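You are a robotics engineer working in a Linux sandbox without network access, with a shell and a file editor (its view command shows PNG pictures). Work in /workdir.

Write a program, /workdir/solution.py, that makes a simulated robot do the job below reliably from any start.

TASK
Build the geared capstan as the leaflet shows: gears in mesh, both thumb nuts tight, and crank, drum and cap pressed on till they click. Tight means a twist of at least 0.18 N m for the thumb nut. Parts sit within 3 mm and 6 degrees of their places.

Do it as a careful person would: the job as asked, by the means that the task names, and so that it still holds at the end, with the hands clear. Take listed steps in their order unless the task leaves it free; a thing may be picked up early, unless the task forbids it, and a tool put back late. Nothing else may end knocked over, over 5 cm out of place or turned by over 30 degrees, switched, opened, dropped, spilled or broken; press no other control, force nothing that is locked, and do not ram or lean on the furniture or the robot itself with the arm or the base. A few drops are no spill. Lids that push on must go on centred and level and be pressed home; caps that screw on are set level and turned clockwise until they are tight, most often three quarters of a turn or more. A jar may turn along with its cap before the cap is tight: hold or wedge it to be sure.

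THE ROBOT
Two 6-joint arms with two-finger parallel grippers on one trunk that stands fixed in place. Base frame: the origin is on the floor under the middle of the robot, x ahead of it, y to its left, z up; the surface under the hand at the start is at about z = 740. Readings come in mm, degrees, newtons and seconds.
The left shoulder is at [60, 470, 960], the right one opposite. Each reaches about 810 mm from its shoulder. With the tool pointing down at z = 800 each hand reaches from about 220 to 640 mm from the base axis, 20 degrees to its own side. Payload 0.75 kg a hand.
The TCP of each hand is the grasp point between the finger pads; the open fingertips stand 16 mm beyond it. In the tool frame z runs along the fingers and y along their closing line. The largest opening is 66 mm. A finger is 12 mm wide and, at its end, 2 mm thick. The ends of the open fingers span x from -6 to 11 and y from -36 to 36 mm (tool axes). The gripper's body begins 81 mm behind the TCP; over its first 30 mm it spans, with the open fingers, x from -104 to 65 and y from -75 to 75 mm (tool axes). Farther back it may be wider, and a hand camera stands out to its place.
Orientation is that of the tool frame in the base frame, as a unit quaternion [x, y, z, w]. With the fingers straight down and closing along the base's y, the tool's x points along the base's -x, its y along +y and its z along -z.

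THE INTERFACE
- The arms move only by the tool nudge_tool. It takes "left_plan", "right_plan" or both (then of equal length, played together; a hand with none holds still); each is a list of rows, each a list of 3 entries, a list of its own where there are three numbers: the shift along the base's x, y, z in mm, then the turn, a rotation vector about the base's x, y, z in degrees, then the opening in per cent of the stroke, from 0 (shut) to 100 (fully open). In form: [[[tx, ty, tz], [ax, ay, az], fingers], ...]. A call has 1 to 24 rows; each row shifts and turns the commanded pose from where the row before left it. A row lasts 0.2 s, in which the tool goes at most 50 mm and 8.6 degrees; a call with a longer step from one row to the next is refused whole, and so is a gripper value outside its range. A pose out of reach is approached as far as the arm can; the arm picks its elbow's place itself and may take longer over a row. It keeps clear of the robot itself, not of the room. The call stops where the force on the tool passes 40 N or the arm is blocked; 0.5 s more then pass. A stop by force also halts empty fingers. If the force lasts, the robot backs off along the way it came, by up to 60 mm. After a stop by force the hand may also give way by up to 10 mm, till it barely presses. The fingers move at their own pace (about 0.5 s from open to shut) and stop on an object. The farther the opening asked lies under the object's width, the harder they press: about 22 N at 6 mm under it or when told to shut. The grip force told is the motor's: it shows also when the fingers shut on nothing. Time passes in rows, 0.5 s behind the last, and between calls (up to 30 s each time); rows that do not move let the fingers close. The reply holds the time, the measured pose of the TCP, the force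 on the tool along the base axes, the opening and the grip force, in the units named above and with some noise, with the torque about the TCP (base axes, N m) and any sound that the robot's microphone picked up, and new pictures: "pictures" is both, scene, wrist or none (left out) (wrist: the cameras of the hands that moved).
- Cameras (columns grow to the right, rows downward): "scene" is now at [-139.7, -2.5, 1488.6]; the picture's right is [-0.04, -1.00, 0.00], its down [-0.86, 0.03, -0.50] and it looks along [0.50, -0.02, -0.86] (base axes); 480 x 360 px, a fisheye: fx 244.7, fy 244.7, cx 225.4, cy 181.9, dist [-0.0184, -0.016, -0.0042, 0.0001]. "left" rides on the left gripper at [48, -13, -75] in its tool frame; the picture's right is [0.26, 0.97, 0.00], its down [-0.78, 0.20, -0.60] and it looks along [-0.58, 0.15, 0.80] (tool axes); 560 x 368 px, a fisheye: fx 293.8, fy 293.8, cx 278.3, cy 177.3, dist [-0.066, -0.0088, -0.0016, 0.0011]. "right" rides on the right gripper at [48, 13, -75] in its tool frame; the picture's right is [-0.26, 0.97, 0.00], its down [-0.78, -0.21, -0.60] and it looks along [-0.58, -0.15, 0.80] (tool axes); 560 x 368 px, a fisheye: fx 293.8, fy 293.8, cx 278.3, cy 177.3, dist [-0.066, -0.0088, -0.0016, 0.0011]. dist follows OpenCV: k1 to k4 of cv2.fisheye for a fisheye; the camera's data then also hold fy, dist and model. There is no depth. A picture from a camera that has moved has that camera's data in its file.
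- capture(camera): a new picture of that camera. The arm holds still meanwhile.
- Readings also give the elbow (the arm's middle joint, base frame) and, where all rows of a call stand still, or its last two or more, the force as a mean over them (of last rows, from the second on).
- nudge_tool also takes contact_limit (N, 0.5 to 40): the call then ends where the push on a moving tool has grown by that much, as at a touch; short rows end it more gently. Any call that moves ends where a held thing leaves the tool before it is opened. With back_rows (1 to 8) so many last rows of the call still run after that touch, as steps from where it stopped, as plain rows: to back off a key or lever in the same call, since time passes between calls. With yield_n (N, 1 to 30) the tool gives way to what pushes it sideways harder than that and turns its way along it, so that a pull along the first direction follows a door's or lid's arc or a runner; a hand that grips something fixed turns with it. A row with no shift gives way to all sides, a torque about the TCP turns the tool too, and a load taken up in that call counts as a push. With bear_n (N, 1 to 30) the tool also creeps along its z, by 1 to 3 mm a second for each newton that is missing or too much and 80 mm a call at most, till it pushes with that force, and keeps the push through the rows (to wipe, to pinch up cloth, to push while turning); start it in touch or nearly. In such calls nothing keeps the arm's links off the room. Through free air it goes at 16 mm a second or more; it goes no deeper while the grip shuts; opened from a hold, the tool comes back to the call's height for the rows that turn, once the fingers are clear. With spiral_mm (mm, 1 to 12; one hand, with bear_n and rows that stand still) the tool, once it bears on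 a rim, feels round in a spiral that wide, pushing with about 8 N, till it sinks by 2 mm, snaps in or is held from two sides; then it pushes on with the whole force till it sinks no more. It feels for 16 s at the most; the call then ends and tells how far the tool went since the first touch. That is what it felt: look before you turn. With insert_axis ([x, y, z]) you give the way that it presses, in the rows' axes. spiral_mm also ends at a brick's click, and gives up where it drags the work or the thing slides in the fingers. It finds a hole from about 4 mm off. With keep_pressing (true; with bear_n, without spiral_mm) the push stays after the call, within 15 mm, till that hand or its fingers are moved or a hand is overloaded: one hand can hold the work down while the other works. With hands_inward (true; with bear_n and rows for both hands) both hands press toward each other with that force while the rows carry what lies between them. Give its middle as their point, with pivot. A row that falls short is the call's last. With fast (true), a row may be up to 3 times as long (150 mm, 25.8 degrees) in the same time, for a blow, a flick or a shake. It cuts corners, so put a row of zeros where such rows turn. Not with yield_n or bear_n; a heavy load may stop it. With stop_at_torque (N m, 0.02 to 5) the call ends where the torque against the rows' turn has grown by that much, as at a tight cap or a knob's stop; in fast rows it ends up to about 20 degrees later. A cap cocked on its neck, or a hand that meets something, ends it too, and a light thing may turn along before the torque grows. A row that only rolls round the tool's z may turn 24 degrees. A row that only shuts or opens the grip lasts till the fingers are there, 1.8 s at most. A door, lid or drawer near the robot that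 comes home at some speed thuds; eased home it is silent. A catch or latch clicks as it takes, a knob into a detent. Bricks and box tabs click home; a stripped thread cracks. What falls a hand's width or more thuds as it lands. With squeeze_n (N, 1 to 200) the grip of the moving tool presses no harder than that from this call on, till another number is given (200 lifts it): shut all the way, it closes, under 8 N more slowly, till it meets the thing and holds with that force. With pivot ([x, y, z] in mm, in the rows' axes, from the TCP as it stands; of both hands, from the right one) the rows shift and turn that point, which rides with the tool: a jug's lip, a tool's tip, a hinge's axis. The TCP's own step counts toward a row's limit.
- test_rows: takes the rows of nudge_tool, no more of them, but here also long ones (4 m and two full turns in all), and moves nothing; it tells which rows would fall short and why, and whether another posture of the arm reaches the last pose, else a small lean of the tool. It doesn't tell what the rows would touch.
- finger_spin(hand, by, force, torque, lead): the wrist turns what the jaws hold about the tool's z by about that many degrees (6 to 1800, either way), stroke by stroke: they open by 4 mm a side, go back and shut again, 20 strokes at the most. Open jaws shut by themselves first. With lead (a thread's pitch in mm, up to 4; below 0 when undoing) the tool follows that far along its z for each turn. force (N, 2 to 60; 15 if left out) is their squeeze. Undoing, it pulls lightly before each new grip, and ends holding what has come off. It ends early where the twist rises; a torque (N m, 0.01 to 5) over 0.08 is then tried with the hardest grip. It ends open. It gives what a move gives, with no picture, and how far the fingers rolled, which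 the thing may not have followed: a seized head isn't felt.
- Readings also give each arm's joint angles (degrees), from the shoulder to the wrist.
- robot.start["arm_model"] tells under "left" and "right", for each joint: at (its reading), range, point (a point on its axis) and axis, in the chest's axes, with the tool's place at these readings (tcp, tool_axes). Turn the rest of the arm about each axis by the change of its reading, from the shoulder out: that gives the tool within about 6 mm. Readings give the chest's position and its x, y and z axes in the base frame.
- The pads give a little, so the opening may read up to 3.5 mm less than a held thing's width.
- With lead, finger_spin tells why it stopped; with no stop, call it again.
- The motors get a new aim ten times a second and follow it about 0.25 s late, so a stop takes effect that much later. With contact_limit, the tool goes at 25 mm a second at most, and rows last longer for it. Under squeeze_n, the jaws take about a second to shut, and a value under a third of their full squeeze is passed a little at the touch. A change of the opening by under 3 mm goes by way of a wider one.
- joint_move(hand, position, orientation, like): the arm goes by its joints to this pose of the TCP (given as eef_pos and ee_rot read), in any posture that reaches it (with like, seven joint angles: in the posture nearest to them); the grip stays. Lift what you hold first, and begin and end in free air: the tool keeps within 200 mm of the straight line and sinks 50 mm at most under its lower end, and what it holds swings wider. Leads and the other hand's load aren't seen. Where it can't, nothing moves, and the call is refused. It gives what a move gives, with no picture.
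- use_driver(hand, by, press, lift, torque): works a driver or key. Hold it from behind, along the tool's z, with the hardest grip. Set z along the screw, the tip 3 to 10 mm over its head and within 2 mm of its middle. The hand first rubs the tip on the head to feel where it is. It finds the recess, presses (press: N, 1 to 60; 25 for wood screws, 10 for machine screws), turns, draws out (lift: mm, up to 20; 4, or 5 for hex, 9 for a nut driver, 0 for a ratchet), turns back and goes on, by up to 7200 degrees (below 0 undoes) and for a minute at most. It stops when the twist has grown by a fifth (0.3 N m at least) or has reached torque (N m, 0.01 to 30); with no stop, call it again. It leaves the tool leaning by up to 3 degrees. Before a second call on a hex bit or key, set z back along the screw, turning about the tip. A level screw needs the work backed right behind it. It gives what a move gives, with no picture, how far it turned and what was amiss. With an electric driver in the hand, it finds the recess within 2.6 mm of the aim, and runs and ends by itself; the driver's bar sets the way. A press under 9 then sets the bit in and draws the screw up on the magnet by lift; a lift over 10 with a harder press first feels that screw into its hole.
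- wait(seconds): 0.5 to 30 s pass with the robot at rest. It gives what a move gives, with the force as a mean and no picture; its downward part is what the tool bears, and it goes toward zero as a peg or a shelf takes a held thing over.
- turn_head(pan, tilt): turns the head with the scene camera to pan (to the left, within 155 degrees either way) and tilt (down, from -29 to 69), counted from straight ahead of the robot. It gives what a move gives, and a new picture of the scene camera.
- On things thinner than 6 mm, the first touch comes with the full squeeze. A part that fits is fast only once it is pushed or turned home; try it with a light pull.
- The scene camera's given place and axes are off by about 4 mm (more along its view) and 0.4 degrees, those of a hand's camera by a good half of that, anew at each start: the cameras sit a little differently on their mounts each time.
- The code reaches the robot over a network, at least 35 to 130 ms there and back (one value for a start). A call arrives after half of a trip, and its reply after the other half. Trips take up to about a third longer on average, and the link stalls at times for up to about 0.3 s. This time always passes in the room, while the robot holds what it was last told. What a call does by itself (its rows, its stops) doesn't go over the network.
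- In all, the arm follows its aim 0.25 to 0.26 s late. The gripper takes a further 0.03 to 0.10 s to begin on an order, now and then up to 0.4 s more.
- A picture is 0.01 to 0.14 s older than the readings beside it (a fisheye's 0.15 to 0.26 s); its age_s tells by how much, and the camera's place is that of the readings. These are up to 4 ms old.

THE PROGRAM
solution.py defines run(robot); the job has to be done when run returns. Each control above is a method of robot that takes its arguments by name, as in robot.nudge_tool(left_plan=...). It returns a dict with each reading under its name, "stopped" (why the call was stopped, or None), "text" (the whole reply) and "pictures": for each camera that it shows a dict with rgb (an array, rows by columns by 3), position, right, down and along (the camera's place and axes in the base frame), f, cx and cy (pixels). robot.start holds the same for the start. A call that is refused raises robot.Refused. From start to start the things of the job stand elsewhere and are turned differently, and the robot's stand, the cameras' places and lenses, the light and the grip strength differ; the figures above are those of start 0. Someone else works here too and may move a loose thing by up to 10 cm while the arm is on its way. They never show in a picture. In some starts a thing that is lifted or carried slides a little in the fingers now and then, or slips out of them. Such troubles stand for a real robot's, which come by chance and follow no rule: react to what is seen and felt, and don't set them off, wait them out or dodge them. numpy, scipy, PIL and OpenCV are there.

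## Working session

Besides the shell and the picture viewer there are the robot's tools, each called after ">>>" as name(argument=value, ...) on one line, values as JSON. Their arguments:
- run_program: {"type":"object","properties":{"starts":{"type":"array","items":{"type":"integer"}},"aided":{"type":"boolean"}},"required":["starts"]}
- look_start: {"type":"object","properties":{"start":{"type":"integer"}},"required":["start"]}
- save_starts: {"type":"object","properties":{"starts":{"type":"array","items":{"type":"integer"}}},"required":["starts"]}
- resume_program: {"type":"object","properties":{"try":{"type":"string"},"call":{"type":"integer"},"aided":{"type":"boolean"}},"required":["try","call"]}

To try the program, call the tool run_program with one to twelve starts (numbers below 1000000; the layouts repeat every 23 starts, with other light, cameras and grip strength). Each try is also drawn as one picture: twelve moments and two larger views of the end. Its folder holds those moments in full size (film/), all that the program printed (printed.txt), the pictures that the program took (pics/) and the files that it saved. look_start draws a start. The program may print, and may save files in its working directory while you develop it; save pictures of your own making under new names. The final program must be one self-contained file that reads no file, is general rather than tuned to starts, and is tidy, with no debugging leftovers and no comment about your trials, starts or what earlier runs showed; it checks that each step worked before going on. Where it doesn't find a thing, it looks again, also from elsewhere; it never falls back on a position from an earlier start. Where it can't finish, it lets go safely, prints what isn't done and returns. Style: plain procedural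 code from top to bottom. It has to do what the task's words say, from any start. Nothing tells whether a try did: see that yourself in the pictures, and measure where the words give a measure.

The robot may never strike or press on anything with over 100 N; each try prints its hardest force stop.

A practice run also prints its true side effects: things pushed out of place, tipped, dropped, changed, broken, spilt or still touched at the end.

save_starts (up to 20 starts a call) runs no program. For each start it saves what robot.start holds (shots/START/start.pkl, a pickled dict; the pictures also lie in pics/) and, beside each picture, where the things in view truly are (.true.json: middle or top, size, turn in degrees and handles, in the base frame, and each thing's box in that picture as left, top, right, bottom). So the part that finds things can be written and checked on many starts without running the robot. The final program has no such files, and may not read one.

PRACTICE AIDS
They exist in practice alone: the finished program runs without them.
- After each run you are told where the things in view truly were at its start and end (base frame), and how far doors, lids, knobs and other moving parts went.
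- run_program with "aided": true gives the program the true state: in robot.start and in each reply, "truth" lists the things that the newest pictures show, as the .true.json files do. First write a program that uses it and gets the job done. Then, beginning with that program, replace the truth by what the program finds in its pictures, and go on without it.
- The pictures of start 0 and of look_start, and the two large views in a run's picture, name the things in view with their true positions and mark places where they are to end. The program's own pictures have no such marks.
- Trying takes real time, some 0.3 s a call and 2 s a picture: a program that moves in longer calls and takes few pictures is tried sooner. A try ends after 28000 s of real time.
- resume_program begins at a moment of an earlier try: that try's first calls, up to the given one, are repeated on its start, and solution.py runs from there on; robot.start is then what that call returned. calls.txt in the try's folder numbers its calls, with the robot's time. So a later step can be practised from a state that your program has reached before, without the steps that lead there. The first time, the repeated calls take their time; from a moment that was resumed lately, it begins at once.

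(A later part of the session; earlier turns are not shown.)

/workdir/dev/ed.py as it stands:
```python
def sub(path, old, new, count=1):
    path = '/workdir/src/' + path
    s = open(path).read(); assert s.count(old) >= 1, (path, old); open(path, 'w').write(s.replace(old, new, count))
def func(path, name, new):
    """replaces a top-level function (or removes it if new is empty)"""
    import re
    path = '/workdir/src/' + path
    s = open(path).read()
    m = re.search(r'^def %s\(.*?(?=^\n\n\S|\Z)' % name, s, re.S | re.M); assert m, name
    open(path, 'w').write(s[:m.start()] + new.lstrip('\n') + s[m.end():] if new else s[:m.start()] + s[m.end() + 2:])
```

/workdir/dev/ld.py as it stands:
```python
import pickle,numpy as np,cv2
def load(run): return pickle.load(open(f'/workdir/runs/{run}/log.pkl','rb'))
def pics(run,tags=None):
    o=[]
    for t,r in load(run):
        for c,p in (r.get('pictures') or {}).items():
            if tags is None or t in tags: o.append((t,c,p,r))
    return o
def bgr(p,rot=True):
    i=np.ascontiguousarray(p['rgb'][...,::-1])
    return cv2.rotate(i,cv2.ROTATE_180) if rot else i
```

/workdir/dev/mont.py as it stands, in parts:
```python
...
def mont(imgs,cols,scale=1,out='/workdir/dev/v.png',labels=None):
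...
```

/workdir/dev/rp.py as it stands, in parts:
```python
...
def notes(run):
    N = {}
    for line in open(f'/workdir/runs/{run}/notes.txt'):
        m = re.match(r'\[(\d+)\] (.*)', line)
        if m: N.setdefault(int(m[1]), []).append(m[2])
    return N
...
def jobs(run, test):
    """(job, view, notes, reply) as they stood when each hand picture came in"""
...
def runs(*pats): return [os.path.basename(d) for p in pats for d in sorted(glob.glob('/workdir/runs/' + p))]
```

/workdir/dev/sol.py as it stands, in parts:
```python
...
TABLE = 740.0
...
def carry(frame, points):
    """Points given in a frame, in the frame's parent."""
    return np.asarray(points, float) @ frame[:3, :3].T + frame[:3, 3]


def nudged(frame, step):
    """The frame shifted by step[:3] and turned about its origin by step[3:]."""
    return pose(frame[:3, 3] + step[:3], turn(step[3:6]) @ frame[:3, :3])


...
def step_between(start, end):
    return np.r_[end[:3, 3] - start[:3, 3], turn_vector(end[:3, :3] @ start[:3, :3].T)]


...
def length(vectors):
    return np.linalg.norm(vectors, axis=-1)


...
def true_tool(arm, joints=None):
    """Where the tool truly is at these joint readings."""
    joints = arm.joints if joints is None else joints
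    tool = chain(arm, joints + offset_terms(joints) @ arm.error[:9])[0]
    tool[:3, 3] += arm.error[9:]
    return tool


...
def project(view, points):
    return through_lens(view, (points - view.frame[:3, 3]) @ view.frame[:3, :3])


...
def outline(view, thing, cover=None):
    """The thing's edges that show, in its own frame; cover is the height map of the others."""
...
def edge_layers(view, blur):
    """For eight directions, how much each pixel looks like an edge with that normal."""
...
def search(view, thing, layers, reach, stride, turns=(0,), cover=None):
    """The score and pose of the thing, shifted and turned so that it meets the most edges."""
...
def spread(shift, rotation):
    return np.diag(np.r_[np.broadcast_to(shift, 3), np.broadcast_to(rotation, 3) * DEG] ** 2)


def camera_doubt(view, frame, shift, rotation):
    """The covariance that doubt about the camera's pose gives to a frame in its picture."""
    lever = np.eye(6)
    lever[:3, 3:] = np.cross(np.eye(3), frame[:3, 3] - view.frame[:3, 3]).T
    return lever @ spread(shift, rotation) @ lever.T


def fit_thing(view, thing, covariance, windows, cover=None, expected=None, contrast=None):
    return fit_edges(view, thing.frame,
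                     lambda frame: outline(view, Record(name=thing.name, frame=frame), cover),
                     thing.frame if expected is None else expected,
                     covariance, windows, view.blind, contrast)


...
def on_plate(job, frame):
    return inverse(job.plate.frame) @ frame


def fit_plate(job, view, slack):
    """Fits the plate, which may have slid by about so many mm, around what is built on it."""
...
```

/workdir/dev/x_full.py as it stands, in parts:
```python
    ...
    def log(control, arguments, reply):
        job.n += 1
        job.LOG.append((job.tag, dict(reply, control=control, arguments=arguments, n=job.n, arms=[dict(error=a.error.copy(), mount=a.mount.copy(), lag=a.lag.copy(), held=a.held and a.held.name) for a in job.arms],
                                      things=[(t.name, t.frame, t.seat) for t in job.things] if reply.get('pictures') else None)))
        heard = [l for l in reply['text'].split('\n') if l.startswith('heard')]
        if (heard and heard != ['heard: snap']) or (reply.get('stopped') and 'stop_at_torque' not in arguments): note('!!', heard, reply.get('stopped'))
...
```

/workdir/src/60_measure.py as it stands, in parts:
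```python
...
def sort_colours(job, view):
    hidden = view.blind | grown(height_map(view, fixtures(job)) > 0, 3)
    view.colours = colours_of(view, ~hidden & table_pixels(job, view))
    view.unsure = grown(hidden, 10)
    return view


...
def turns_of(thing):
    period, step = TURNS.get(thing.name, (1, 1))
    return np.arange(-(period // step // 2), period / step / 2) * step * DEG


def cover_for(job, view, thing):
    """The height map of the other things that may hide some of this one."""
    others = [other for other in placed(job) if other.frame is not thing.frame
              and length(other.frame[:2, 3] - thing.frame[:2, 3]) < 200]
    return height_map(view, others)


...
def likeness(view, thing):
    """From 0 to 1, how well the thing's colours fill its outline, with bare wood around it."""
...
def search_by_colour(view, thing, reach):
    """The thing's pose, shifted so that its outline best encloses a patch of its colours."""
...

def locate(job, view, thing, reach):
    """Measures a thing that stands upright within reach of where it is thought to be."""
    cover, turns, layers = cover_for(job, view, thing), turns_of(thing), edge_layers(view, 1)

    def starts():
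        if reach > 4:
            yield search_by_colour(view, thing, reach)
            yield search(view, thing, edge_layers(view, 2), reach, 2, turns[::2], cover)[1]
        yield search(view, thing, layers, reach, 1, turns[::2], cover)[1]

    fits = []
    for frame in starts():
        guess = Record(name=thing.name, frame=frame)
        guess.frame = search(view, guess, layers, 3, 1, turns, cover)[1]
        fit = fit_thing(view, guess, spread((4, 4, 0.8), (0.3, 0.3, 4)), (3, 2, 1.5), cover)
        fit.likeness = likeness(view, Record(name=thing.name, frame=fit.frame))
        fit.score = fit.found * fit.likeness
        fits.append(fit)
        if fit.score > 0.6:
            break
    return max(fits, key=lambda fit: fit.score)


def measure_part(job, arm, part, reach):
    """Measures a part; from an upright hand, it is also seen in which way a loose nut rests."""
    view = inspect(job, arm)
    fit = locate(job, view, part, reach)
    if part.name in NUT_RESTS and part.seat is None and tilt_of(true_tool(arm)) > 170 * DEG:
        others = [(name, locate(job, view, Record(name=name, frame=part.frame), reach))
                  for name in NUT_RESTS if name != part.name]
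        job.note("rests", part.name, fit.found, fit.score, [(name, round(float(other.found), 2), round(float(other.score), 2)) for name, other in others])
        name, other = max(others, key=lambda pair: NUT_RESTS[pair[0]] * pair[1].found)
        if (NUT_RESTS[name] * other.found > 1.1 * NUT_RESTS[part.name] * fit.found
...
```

```bash
cd /workdir && for r in 049_start924:340 038_start464:333 033_start464:341 049_start926:759 033_start466:708 038_start481:207 035_start481:212; do run=${r%%:*}; n=${r##*:}; echo == $run; awk -v n=$n '{m=substr($1,2,length($1)-2)+0; if (m>=n-12 && m<=n+25) print}' runs/$run/notes.txt | grep -E "hover|at grasp|width|held|set down|SETBACK" | cut -c1-150; done; cd dev; python3 - <<'EOF'
from ld import *; from mont import mont
P=[]
for run, n in (('049_start924',340),('038_start464',333),('049_start926',767),('033_start466',714)):
    P += [(f'{run} {n}', bgr(p, True)) for t,c,p,r in pics(run) if r['n']==n and c!='scene']
mont([p for n,p in P],2,1,labels=[n for n,p in P])
EOF
```

```text
== 049_start924
[337] hover thumb nut 0.79 0.49 [ 2.08 -0.01 -0.76]
[340] at grasp thumb nut 0.52 0.11 [-2.47  1.46  0.74] [-0.23  0.44 -0.45  0.15  0.17  0.09]
[341] width 24.8
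[344] held thumb nut 0.42 [-1.58 -0.88  1.88 -0.05  2.56 -3.32]
[349] set down thumb nut [540.29 210.44 742.32] 0.84 5
[354] hover thumb nut 0.9 0.85 [-0.32 -0.49 -0.05]
[358] at grasp thumb nut 0.73 0.6 [ 0.35  0.13 -0.14] [ 1.65 -0.57  0.09  0.07 -0.36  0.29]
[359] width 24.8
[362] held thumb nut 0.82 [ 0.17 -0.1  -0.44 -0.09  3.24 -0.46]
== 038_start464
[330] hover thumb nut 0.84 0.32 [ 1.4  -3.6  -0.88]
[333] at grasp thumb nut 0.42 0.08 [ 0.3  -1.13  0.43] [ 0.68  0.93 -0.25  0.21  0.24 -0.05]
[334] width 25.0
[337] held thumb nut 0.65 [0.09 0.16 1.76 0.01 1.15 0.25]
[339] set down thumb nut [549.62 238.66 740.54] 0.27 1.5
[345] hover thumb nut 0.9 0.84 [-0.4   3.83 -0.16]
[351] at grasp thumb nut 0.76 0.64 [ 0.02 -0.07 -0.11] [ 0.77  0.33  0.77 -0.31 -0.37  0.08]
[352] width 24.6
[355] held thumb nut 0.83 [ 0.73 -0.05 -0.47  0.06  4.04 -0.22]
== 033_start464
[334] hover thumb nut 0.84 0.35 [ 2.59 -3.1  -0.91]
[341] at grasp thumb nut 0.62 0.21 [-3.29  1.84  0.6 ] [-0.85 -1.88  1.31  0.01 -0.26 -0.27]
[343] at grasp thumb nut 0.66 0.26 [-0.03  0.27 -0.01] [ 0.75  1.16  0.91 -0.4   0.09  0.41]
[344] width 25.0
[347] held thumb nut 0.68 [-2.03 -0.1   3.35 -0.01  1.57  0.51]
[350] set down thumb nut [548.57 239.73 740.63] 0.77 2.5
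[356] hover thumb nut 0.88 0.82 [ 0.09  2.77 -0.04]
[363] at grasp thumb nut 0.7 0.39 [ 0.34 -0.02 -0.22] [-1.03  1.59 -2.32  0.42  0.3   0.11]
[364] width 24.6
== 049_start926
[751] hover cap 0.97 0.88 [4.37 2.42 1.37]
[759] at grasp cap 0.54 0.08 [ 4.75  4.24 -0.39] [ 0.33  0.05  1.12  0.29 -0.   -0.05]
[767] at grasp cap 0.41 0.05 [0.78 1.27 0.58] [1.1  0.37 1.54 0.01 0.27 0.12]
[768] width 20.4
[771] held cap 0.93 [ 3.29 -0.31 -6.02  0.03 -0.98 -0.84]
[773] set down cap [381.12  29.47 739.34] 0.24 1.5
[779] hover cap 0.4 0.36 [-1.74 -0.41 -0.16]
[783] at grasp cap 0.67 0.6 [ 0.22  0.07 -0.52] [-0.44 -0.59 -0.5  -0.1   0.04  0.2 ]
[784] width 21.0
== 033_start466
[699] hover cap 0.42 0.3 [7.51 5.18 0.08]
[701] hover cap 0.55 0.32 [-0.29 -0.98  0.1 ]
[708] at grasp cap 0.58 0.09 [3.   2.36 0.1 ] [ 1.07  0.05  2.03  0.5   0.1  -0.56]
[714] at grasp cap 0.51 0.08 [-0.85  0.29 -0.21] [ 2.32 -0.99  1.98 -0.03 -0.06  0.04]
[715] width 20.2
[718] held cap 0.62 [-0.55  0.13 -0.29 -0.07  3.32  2.35]
[720] set down cap [389.6   39.31 739.52] 0.81 1.5
[727] hover cap 0.0 0.0 [-16.   -4.5   0. ]
[727] SETBACK the cap is not where it was
== 038_start481
[203] hover yellow gear 0.55 0.53 [-2.19 -3.5  -1.22]
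[207] at grasp yellow gear 0.29 0.26 [-1.64  0.28 -0.59] [ 0.47  0.59 -0.13 -0.04 -0.33  0.04]
[208] width 25.0
[212] held yellow gear 0.62 [-1.27  0.15  4.01 -2.3  -0.7  -2.16]
[217] set down yellow gear [310.68  50.9  741.33] 0.64 5
[223] hover yellow gear 0.68 0.67 [-0.17 -0.87  0.45]
[226] at grasp yellow gear 0.63 0.61 [-0.32 -0.2   0.25] [-0.5   0.92 -0.99  0.09  0.18  0.05]
[227] width 25.6
[230] held yellow gear 0.67 [-0.05 -0.07 -0.23  0.05 -0.13  0.02]
== 035_start481
[207] hover yellow gear 0.56 0.53 [-5.43 -3.99 -1.24]
[209] hover yellow gear 0.63 0.59 [ 1.52  1.25 -2.01]
[212] at grasp yellow gear 0.34 0.26 [-2.56 -2.85 -0.19] [ 0.47  0.03 -0.4   0.06  0.29 -0.43]
[215] at grasp yellow gear 0.35 0.28 [ 0.11  2.   -0.49] [ 0.41  0.4   1.13  0.15 -0.23  0.23]
[216] width 25.0
[220] held yellow gear 0.48 [-2.07  1.81  2.43  0.3   0.96  0.8 ]
[222] set down yellow gear [289.92  20.42 740.62] 0.41 1.5
[228] hover yellow gear 0.66 0.65 [0.06 0.43 0.16]
[231] at grasp yellow gear 0.62 0.61 [ 0.02 -0.48  0.41] [ 0.13 -0.9  -0.59 -0.06 -0.09  0.04]
[232] width 25.9
[235] held yellow gear 0.66 [ 0.21  0.   -0.24  0.14 -0.09 -0.29]
```

View /workdir/dev/v.png

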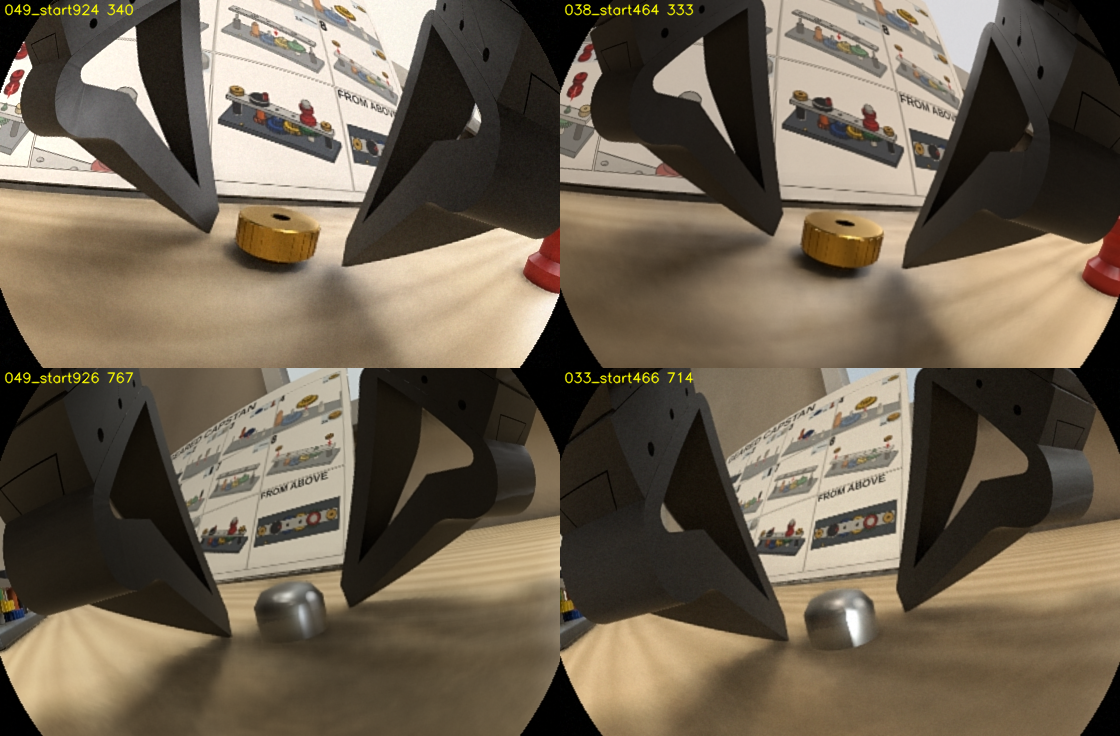

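```bash
cd /workdir/dev && cp -r ../src src_049 && python3 - <<'EOF'
from ed import *
func('60_measure.py', 'locate', '''def locate(job, view, thing, reach):
    """Measures a thing that stands upright within reach of where it is thought to be."""
    cover, turns, layers = cover_for(job, view, thing), turns_of(thing), edge_layers(view, 1)

    def starts():
        if reach > 4:
            yield search_by_colour(view, thing, reach)
            yield search(view, thing, edge_layers(view, 2), reach, 2, turns[::2], cover)[1]
        yield search(view, thing, layers, reach, 1, turns[::2], cover)[1]

    def fit_from(frame):
        guess = Record(name=thing.name, frame=frame)
        guess.frame = search(view, guess, layers, 3, 1, turns, cover)[1]
        fit = fit_thing(view, guess, spread((4, 4, 0.8), (0.3, 0.3, 4)), (3, 2, 1.5), cover)
        fit.likeness = likeness(view, Record(name=thing.name, frame=fit.frame))
        fit.score = fit.found * fit.likeness
        return fit

    fits = []
    for frame in starts():
        fits.append(fit_from(frame))
        if fits[-1].score > 0.6:
            break
    best = max(fits, key=lambda fit: fit.score)
    ray = best.frame[:3, 3] - view.frame[:3, 3]
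    if ray[2] > -80:  # from so low, a small error in height is a large one along the table
        for frame in [nudged(best.frame, np.r_[ray * rise / ray[2], 0, 0, 0]) for rise in (-2, 2)]:
            fit = fit_from(frame)
            if fit.found > best.found + 0.17:
                best = fit
    return best
''')
EOF
cat ed.py; ./build.sh dev/x_common.py dev/x_full.py 2>&1 | tail -3; cat build.sh
```

```text
def sub(path, old, new, count=1):
    path = '/workdir/src/' + path
    s = open(path).read(); assert s.count(old) >= 1, (path, old); open(path, 'w').write(s.replace(old, new, count))
def func(path, name, new):
    """replaces a top-level function (or removes it if new is empty)"""
    import re
    path = '/workdir/src/' + path
    s = open(path).read()
    m = re.search(r'^def %s\(.*?(?=^\n\n\S|\Z)' % name, s, re.S | re.M); assert m, name
    open(path, 'w').write(s[:m.start()] + new.lstrip('\n') + s[m.end():] if new else s[:m.start()] + s[m.end() + 2:])
#!/bin/bash
# usage: build.sh [extra files appended]  -> solution.py ; also dev/sol.py (library only)
cd /workdir
cat src/*.py > dev/sol.py
cat src/*.py "$@" > solution.py
python3 -m py_compile solution.py
```

```bash
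cd /workdir/dev && cat > lean2.py <<'EOF'
from rp import *
import sys, dv
src = open('src_049/60_measure.py').read()
m = re.search(r'^def locate\(.*?(?=^\n\n\S)', src, re.S | re.M)
ns = dict(globals()); exec(m[0], ns); old_locate = ns['locate']
n = 0
for run in runs(*sys.argv[1:]):
    if not os.path.exists(f'/workdir/runs/{run}/log.pkl'): continue
    for job, v, N, r in jobs(run, lambda t, n: 'at grasp' in n or 'hover' in n):
        if v.frame[2,3] > TABLE + 82: continue
        line = [n for n in N if 'at grasp' in n or 'hover' in n][0]
        kind, name = re.match(r'(at grasp|hover) (.*?) \d', line).groups()
        c = [p for p in job.parts if p.name == name and p.frame is not None]
        if not c: continue
        part = min(c, key=lambda p: length(p.frame[:3,3] - true_tool(v.arm)[:3,3]))
        sort_colours(job, v); reach = 4 if kind == 'at grasp' else 16
        a = old_locate(job, v, part, reach); b = locate(job, v, part, reach); n += 1
        if length(a.frame[:3,3]-b.frame[:3,3]) > 0.01:
            print(run, v.n, kind, v.arm.name[0], name, 'old %.2f %.2f'%(a.found, a.score), (a.frame[:3,3]-[0,0,TABLE]).round(1), 'new %.2f %.2f'%(b.found, b.score), (b.frame[:3,3]-[0,0,TABLE]).round(1), flush=True)
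print(n, 'low views')
EOF
(timeout 560 python3 lean2.py '049_*' '038_*' '029_*' '028_*' > l1.txt 2>&1 &) ; timeout 560 python3 lean2.py '033_*' '035_*' > l2.txt 2>&1; sleep 5; cat l1.txt l2.txt
```

```text
049_start926 759 at grasp r cap old 0.54 0.08 [656.  -46.4  -0.4] new 0.76 0.09 [651.3 -51.7   1.7]
049_start926 767 at grasp r cap old 0.41 0.05 [656.8 -45.1   0.2] new 0.80 0.10 [650.8 -51.8   1.8]
049_start941 208 at grasp r yellow gear old 0.34 0.26 [628.8 -34.6   0.1] new 0.53 0.46 [634.  -31.3  -2.6]
049_start941 212 at grasp r yellow gear old 0.35 0.28 [628.9 -34.    0. ] new 0.58 0.50 [634.8 -30.9  -2.6]
049_start941 229 at grasp r yellow gear old 0.27 0.20 [631.2 -32.6  -0.6] new 0.57 0.48 [634.8 -31.4  -3. ]
038_start479 145 at grasp l pinion old 0.67 0.58 [603.6  59.6  -0.1] new 0.85 0.77 [606.8  58.3  -1.8]
038_start481 207 at grasp r yellow gear old 0.29 0.25 [635.6 -37.5  -0.6] new 0.64 0.57 [638.7 -37.   -2.4]
038_start481 356 at grasp r thumb nut old 0.49 0.43 [ 595.7 -156.2   -0.9] new 0.86 0.64 [ 600.2 -155.4   -4. ]
038_start481 499 at grasp r thumb nut old 0.49 0.42 [ 633.5 -255.4   -0.9] new 0.91 0.84 [ 637.8 -255.5   -4.9]
45 low views
033_start466 699 hover r cap old 0.42 0.30 [654.7 -42.8   0.1] new 0.85 0.66 [651.5 -46.9   2.7]
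033_start466 708 at grasp r cap old 0.58 0.09 [657.4 -41.4   0.1] new 0.84 0.13 [652.3 -47.4   2.6]
033_start466 714 at grasp r cap old 0.51 0.08 [656.6 -41.1  -0.1] new 0.85 0.11 [651.9 -47.1   2.5]
035_start481 212 at grasp r yellow gear old 0.34 0.26 [636.  -40.   -0.2] new 0.60 0.51 [638.4 -36.   -2.8]
035_start481 215 at grasp r yellow gear old 0.35 0.28 [636.1 -38.   -0.7] new 0.61 0.54 [638.8 -35.8  -2.8]
60 low views
```

```bash
cd /workdir/dev && cat > lean3.py <<'EOF'
from rp import *
import sys, dv
src = open('../src/60_measure.py').read()
m = re.search(r'^def locate\(.*?(?=^\n\n\S)', src, re.S | re.M)
ns = dict(globals()); exec(m[0].replace('ray[2] > -80', 'best.found < 0.62'), ns); new_locate = ns['locate']
n = 0
for run in runs(*sys.argv[1:]):
    if not os.path.exists(f'/workdir/runs/{run}/log.pkl'): continue
    NN = notes(run)
    for job, v, N, r in jobs(run, lambda t, n: 'at grasp' in n):
        if v.frame[2,3] <= TABLE + 82: continue
        line = [n for n in N if 'at grasp' in n or 'hover' in n][0]
        kind, name, f = re.match(r'(at grasp|hover) (.*?) (\d\.\d+)', line).groups()
        if float(f) > 0.62: continue
        c = [p for p in job.parts if p.name == name and p.frame is not None]
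        if not c: continue
        part = min(c, key=lambda p: length(p.frame[:3,3] - true_tool(v.arm)[:3,3]))
        sort_colours(job, v); reach = 4
        a = locate(job, v, part, reach); b = new_locate(job, v, part, reach); n += 1
        if length(a.frame[:3,3]-b.frame[:3,3]) > 0.01:
            held = [x for k in range(v.n, v.n+14) for x in NN.get(k, []) if x.startswith('held') or 'SETB' in x][:1]
            print(run, v.n, v.arm.name[0], name, 'old %.2f %.2f'%(a.found, a.score), (a.frame[:3,3]-[0,0,TABLE]).round(1), 'new %.2f %.2f'%(b.found, b.score), 'in tool', (true_tool(v.arm)[:3,:3].T @ (b.frame[:3,3]-a.frame[:3,3])).round(1), held, flush=True)
print(n, 'weak views')
EOF
(timeout 560 python3 lean3.py '049_*' '038_*' '029_*' '028_*' > l1.txt 2>&1 &) ; timeout 560 python3 lean3.py '033_*' '035_*' > l2.txt 2>&1; sleep 5; cat l1.txt l2.txt | cut -c1-230
```

```text
049_start924 733 l cap old 0.42 0.32 [287.  -22.6  -0.3] new 0.63 0.57 in tool [-3.3  1.6  2. ] ['held cap 0.89 [-1.1  -0.06  0.16  0.03  0.92  0.05]']
029_start147 772 l cap old 0.38 0.34 [270.2 -27.8   0.3] new 0.61 0.55 in tool [-1.7 -0.7  2.2] ['held cap 0.94 [-2.47 -0.04  1.01  0.02 -1.1  -0.11]']
028_start140 769 l cap old 0.23 0.20 [306.9  -9.9  -0.2] new 0.61 0.54 in tool [-1.3 -0.2 -0.7] ['held cap 0.88 [-2.35  0.01  0.63 -0.01  0.5  -0.15]']
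65 weak views
033_start463 565 l thumb nut old 0.37 0.31 [265.2 -28.9   0.1] new 0.63 0.57 in tool [-0.5  0.1  2.9] ['held thumb nut 0.73 [-1.11 -0.09  3.83  0.01  1.81  1.88]']
033_start467 685 l cap old 0.12 0.11 [256.2 -27.3  -0.1] new 0.53 0.48 in tool [-2.7 -1.6  2.3] ['held cap 0.94 [-2.16  0.15  2.08 -0.03 -1.72  1.88]']
49 weak views
```

```bash
cd /workdir/dev && python3 - <<'EOF'
from ed import *
sub('60_measure.py', '''    if ray[2] > -80:  # from so low, a small error in height is a large one along the table
''', '''    if ray[2] > -120:  # from close by, it matters if the hand is a little higher or lower than read
''')
EOF
./build.sh dev/x_common.py dev/x_full.py; awk '{m=substr($1,2,length($1)-2)+0; if (m>=272 && m<=385) print}' ../runs/049_start932/notes.txt | grep -v -E "^\[[0-9]+\] (seek|slide)" | cut -c1-170; python3 pv.py 049_start932 282 301 306 352 377
```

```text
[273] hover pillar 0.95 0.78 [-0.42 -1.5  -0.28]
[277] at grasp pillar 0.88 0.69 [ 0.01 -0.21 -0.37] [ 0.01 -0.41 -0.28  0.14  0.08 -0.33]
[278] width 14.8
[282] held pillar 0.89 [-0.33 -0.1   0.49  0.19  0.18 -0.34]
[282] plate 0.8 0.7 532.09 [-0.25  3.54 -0.56  0.01 -0.3   0.01]
[301] plate 0.77 0.64 682.44 [-0.73  0.29  0.51 -0.27  0.16  0.42]
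[301] on pin pillar 0.93 133.37 [-0.11 -1.39  3.96]
[301] SETBACK the pillar sits too high
[304] plate 0.96 0.91 677.93 [-0.39 -2.91 -0.57  0.12  0.29  0.14]
[306] plate 0.78 0.63 670.18 [ 0.02  2.73 -0.6  -0.14 -0.19 -0.02]
[306] on pin pillar 0.92 138.85 [ 0.05 -1.44  3.63]
[311] at grasp pillar 0.82 0.0 [ 0.05 -2.1  -1.29] [-0.47 -0.17 -0.59  0.05 -0.08 -0.39]
[312] width 14.4
[317] plate 0.79 0.67 658.05 [-0.19  0.1   0.31 -0.06 -0.12  0.11]
[317] on pin pillar 0.3 128.48 [-0.46 -0.12  0.09]
[317] on pin pillar 0.84 134.42 [-0.62 -1.15  5.78]
[317] SETBACK the pillar sits too high
[320] plate 0.95 0.91 671.23 [-0.23 -2.68 -0.56  0.17  0.24  0.03]
[322] plate 0.8 0.68 670.33 [-0.05  3.04 -0.55 -0.25 -0.04 -0.06]
[322] on pin pillar 0.29 142.03 [-0.38  0.12  0.05]
[322] on pin pillar 0.84 147.09 [-0.62 -1.56  5.46]
[326] at grasp pillar 0.82 0.0 [-0.95 -1.63 -1.62] [-2.15  0.24 -1.15 -0.15  0.36  0.09]
[327] width 14.4
[333] SETBACK the pillar does not go down to its seat
[336] held pillar 0.73 [-0.97 -0.39  2.22  0.17 -0.78  0.88]
[338] set down pillar [457.73 290.19 740.01] 0.38 1.5
[343] plate 0.92 0.85 730.96 [-0.47 -2.75 -0.48  0.24  0.18  0.48]
[345] hover pillar 0.97 0.81 [-0.51  0.55 -0.19]
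[348] at grasp pillar 0.8 0.68 [-0.02 -0.07 -0.52] [ 1.1   0.59 -1.09  0.13  0.08  0.17]
[349] width 14.4
[352] held pillar 0.86 [-0.12 -0.06  0.76 -0.07  0.53 -0.45]
[352] plate 0.76 0.68 564.54 [ 0.07  2.66 -0.71  0.05 -0.09 -0.04]
[372] plate 0.76 0.75 674.77 [-0.11 -0.09  0.38 -0.3  -0.08 -0.07]
[372] on pin pillar 0.27 143.22 [-0.36 -0.04 -0.88]
[372] on pin pillar 0.83 149.18 [-0.52 -1.32  5.72]
[372] SETBACK the pillar sits too high
[375] plate 0.93 0.85 681.58 [ 0.02 -2.6  -0.58  0.18  0.16  0.11]
[377] plate 0.85 0.74 662.26 [-0.24 -0.35 -1.01  0.01 -0.   -0.01]
[377] on pin pillar 0.85 153.51 [-0.24 -0.1   0.67]
[383] at grasp pillar 0.84 0.0 [-0.39 -0.54  0.14] [-0.14 -0.05  0.78 -0.02 -0.02  0.08]
[384] width 14.4
```

View /workdir/dev/v.png

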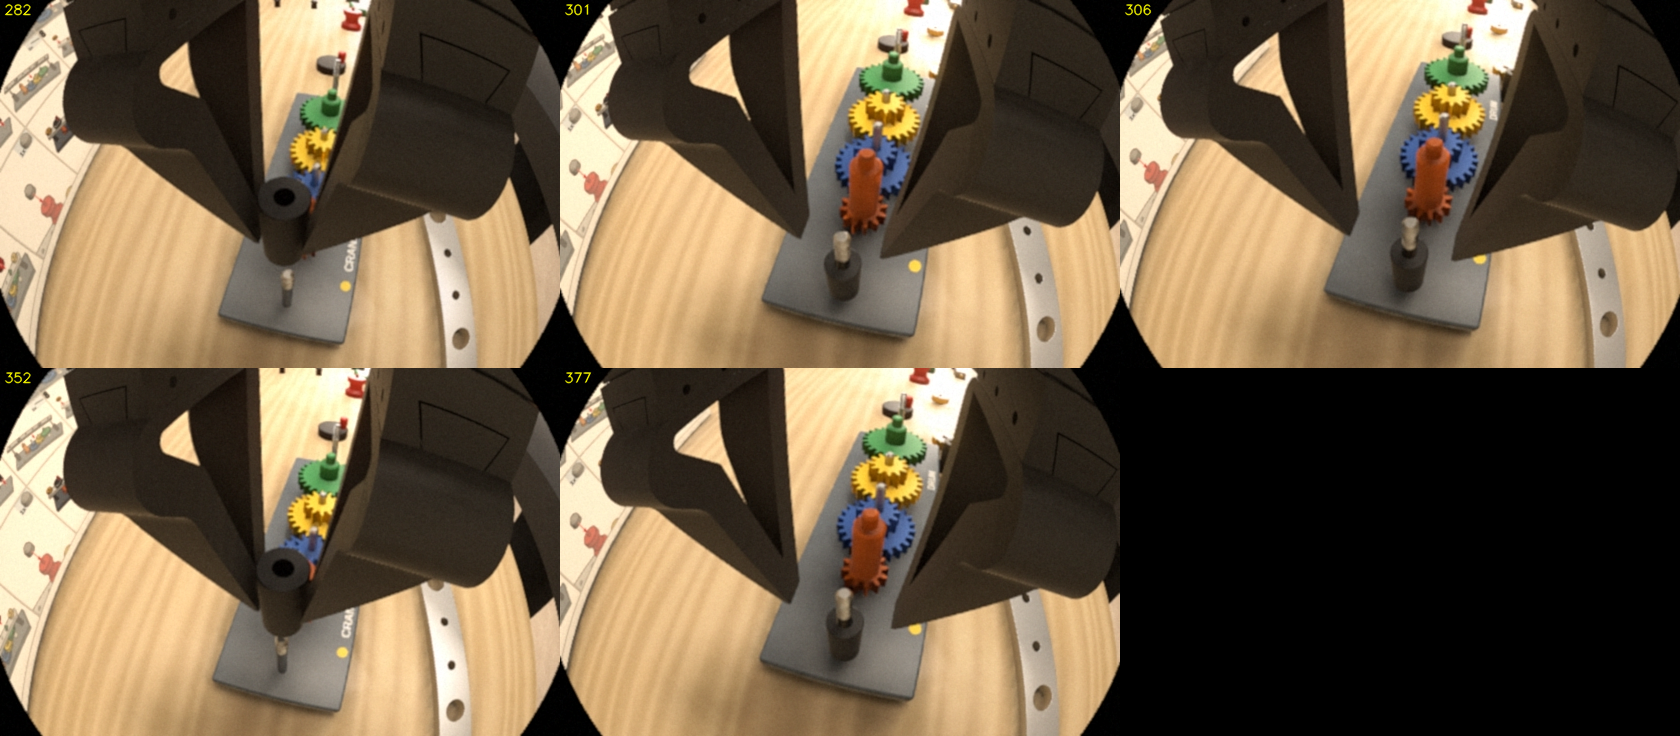

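```bash
cd /workdir/dev && cat ../src/30_shapes.py | sed -n 1,101p; cat > p932.py <<'EOF'
from rp import *
from mont import mont
P=[]
for job, v, N, r in jobs('049_start932', lambda t, n: 'plate' in n):
    if v.n not in (282, 306, 377): continue
    before = job.plate.frame
    cover = cover_for(job, v, job.plate)
    fit = fit_plate(job, v, 1.5)
    alt = fit_thing(v, job.plate, camera_doubt(v, before, 1, 0.25) + spread((1.5,1.5,0),(0,0,0.5)), (2.5,1.5), cover)
    print(v.n, 'cam in plate', on_plate(job, v.frame)[:3,3].round(1), 'fit', round(fit.found,2), step_between(before, fit.frame)[:3].round(1), 'alt', round(alt.found,2), step_between(before, alt.frame)[:3].round(1))
    for f in (before, fit.frame):
        img = cv2.resize(np.clip(v.image,0,255).astype(np.uint8)[:, :, ::-1], None, fx=3, fy=3, interpolation=cv2.INTER_CUBIC).copy()
        pts, _ = outline(v, Record(name='bedplate', frame=f), cover)
        for p in project(v, carry(f, pts)): cv2.circle(img, tuple(np.round((p+0.5)*3-0.5).astype(int)), 1, (0,0,255), -1)
        P.append((str(v.n), img[600:1104, 560:1160]))
mont([p for n,p in P][::2]+[p for n,p in P][1::2],3,1)
EOF
python3 p932.py
```

```text
# ---------------------------------------------------------------- shapes

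def solid(rings, rim=False, boxy=False):
    """A solid from its level outlines, foot first; with rim, its top stands out from its side.

    Its columns (middle, half sides, rounding, top) stand for it when clearance is reckoned.
    """
    fine, columns = [rings[0]], []
    for low, high in zip(rings, rings[1:]):
        count = int(np.ceil((high[0, 2] - low[0, 2]) / 1.5))
        fine += list(np.linspace(low, high, max(count, 1) + 1)[1:])
        both = np.vstack([low, high])[:, :2]
        half = np.ptp(both, axis=0) / 2
        if count:
            columns.append([*(both.min(axis=0) + half), *(half * boxy), half.max() * (not boxy),
                            high[0, 2]])
    rings = np.array(fine)
    ahead = np.roll(rings, -1, axis=1)
    return Record(rings=rings, ahead=ahead, middles=(rings[:-1] + ahead[1:]) / 2, rim=rim,
                  normals=np.cross(ahead[1:] - rings[:-1], rings[1:] - ahead[:-1]), columns=columns)


def turned(*profile, at=(0, 0), rim=False):
    """A round solid from (radius, height) or, for a gear's rim, (radius, height, teeth)."""
    toothed = any(len(level) > 2 for level in profile)
    sides = 192 if toothed else 48 if profile[0][0] > 5 else 24
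    angles = np.arange(sides) * 2 * np.pi / sides
    rings = []
    for radius, height, *teeth in profile:
        cut = np.zeros(sides)
        if teeth:
            pitch = 2 * np.pi / teeth[0]
            cut = np.interp(np.abs(wrapped(angles, pitch)) / pitch, *TOOTH)
        rings.append(outward(angles) * (radius - cut)[:, None] + [*at, height])
    return solid(rings, rim)


def hole(radius, height, y=0):
    return turned((radius, height), at=(0, y), rim=True)


def block(*profile, slant=0, rim=False):
    """A solid from rectangles (half x, half y, height), which may move along x with height."""
    corners = np.array([[1, -1, 0], [1, 1, 0], [-1, 1, 0], [-1, -1, 0], [1, -1, 0]])
    square = np.vstack([np.linspace(start, end, count, endpoint=False)
                        for start, end, count in zip(corners, corners[1:], (80, 24, 80, 24))])
    return solid([square * [half_x, half_y, 0] + [slant * height, 0, height]
                  for half_x, half_y, height in profile], rim, True)


def silhouette(shape, eye):
    """Middles and vectors of the edges that part a shape's front from its back."""
    middles, vectors = [], []
    for piece in shape:
        facing = (np.sum((eye - piece.middles) * piece.normals, axis=-1) > 0).astype(int)
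        top = np.full(piece.rings.shape[1], int(eye[2] > piece.rings[-1, 0, 2]))
        level = np.diff(np.vstack([0 * top, facing, top]), axis=0)
        if piece.rim:
            level[-1] = top
        upright = np.roll(facing, 1, axis=1) - facing
        for sense, start, end in ((level, piece.rings, piece.ahead),
                                  (upright, piece.rings[:-1], piece.rings[1:])):
            edge = sense != 0
            middles.append((start[edge] + end[edge]) / 2)
            vectors.append((end[edge] - start[edge]) * sense[edge][:, None])
    return np.vstack(middles), np.vstack(vectors)


TOOTH = (0.1, 0.3), (0, 4.1)
PLATE_TOP = 12.0
PINS = {100: 69.5, 54: 47.3, 18: 52.3, -18: 52.3, -54: 47.3, -100: 69.5}
WHEEL = (25.6, 0, 24), (25.6, 8.5, 24)
DOUBLE_GEAR = [turned(*WHEEL, (13.6, 8.5, 12), (13.6, 20.5, 12)), hole(2.95, 20.5)]
SHAPES = {
    "bedplate": [block((42, 120, 3.4), (42, 120, 10.2), (40.2, 118.2, PLATE_TOP))] + [
        turned((2.85, PLATE_TOP), (2.85, top - 1), (2.2, top), at=(0, y))
        for y, top in PINS.items()],
    "leaflet": [block(*((97 - 0.362 * z, 210, z) for z in np.linspace(0, 265, 14)), slant=0.14)],
    "short spacer": [turned((7.4, 0), (7.4, 11), rim=True), hole(2.95, 11)],
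    "long spacer": [turned((7.4, 0), (7.4, 22), rim=True), hole(2.95, 22)],
    "pinion": [turned((13.6, 0, 12), (13.6, 8.7, 12), (7.8, 8.7), (7.8, 43.5), (3.8, 43.5),
                      (3.8, 51.8), (2.8, 52.8))],
    "blue gear": DOUBLE_GEAR,
    "yellow gear": DOUBLE_GEAR,
    "output gear": [turned(*WHEEL, (7.8, 8.5), (7.8, 21.3), (3.8, 21.3), (3.8, 29.8), (2.8, 30.8))],
    "pillar": [turned((7.8, 0), (7.8, 33.7)), hole(2.95, 33.7)],
    "bridge bar": [block((15, 116, 0), (15, 116, 8.8), rim=True)] + [
        hole(8.6 if abs(y) == 54 else 3.55, 8.8, y) for y in PINS],
    "thumb nut": [turned((9.3, 0), (12.9, 3.6), (12.9, 13.8)), hole(2.95, 13.8)],
    "upturned nut": [turned((12.9, 0), (12.9, 10)), turned((6.5, 10), (6.5, 13.8), rim=True),
                     hole(3.9, 13.8)],
    "nut on edge": [block(*((5, 12.9 * np.sin(angle), 12.9 * (1 - np.cos(angle)))
                            for angle in np.linspace(0.1, np.pi - 0.1, 15)))],
    "crank": [turned((19.8, 0), (19.8, 11.4)),
              turned((4, 11.4), (5.7, 26.4), (3.7, 29), at=(12.8, 0))],
    "drum": [turned((18.9, 0), (18.9, 9), (11.3, 14), (11.3, 25), (16.85, 29.7), (16.85, 38),
                    (2.95, 38), (2.95, 45), (2.2, 46))],
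    "cap": [turned((11, 0), (11, 10), (10.2, 11.6), (7.8, 13.9), (4.4, 15.3), (1, 15.8))],
}
282 cam in plate [ -9.9 145.  195.6] fit 0.81 [-0.2  3.5 -0.6] alt 0.71 [-0.8  0.2 -0.2]
306 cam in plate [-10.9 149.2 155.6] fit 0.78 [ 0.   2.7 -0.6] alt 0.83 [-0.4 -0.3 -0.6]
377 cam in plate [-12.9 148.  156.2] fit 0.85 [-0.2 -0.4 -1. ] alt 0.84 [-0.3 -0.3 -0.8]
```

View /workdir/dev/v.png

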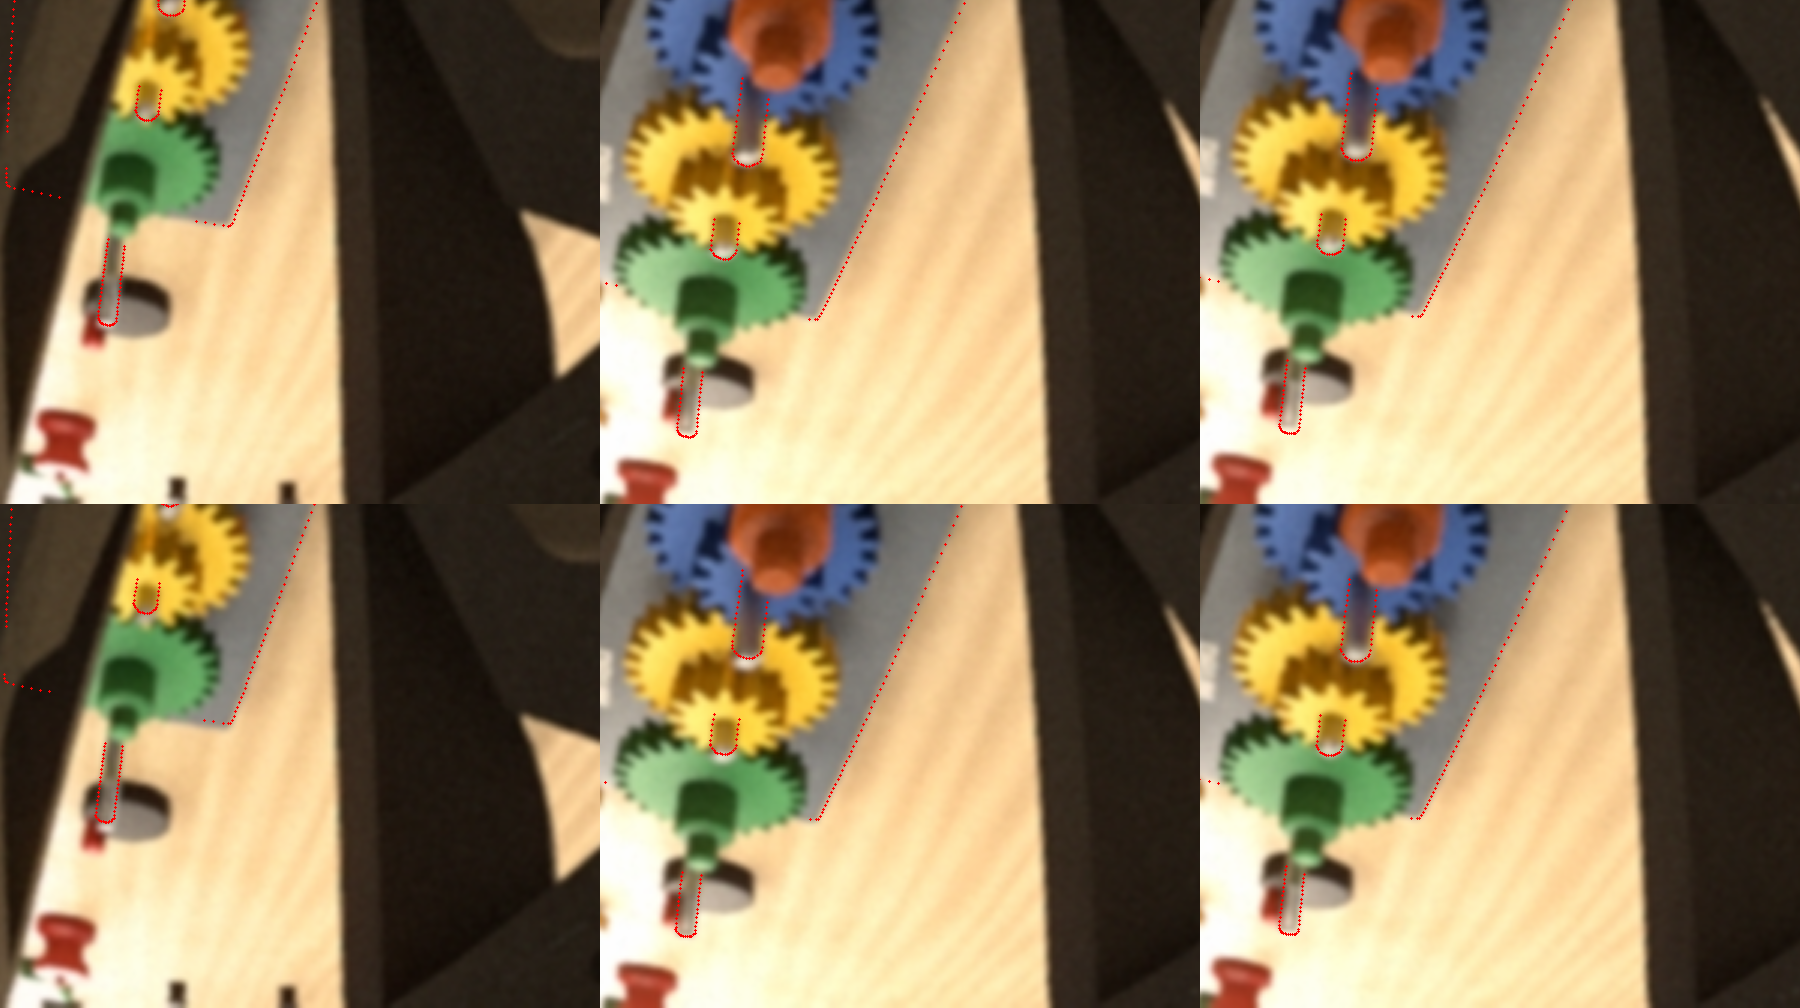

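```bash
cd /workdir/dev && sed -i 's/img\[600:1104, 560:1160\]/img[30:380, 560:1080]/' p932.py && python3 p932.py >/dev/null
```

```text
(no output)
```

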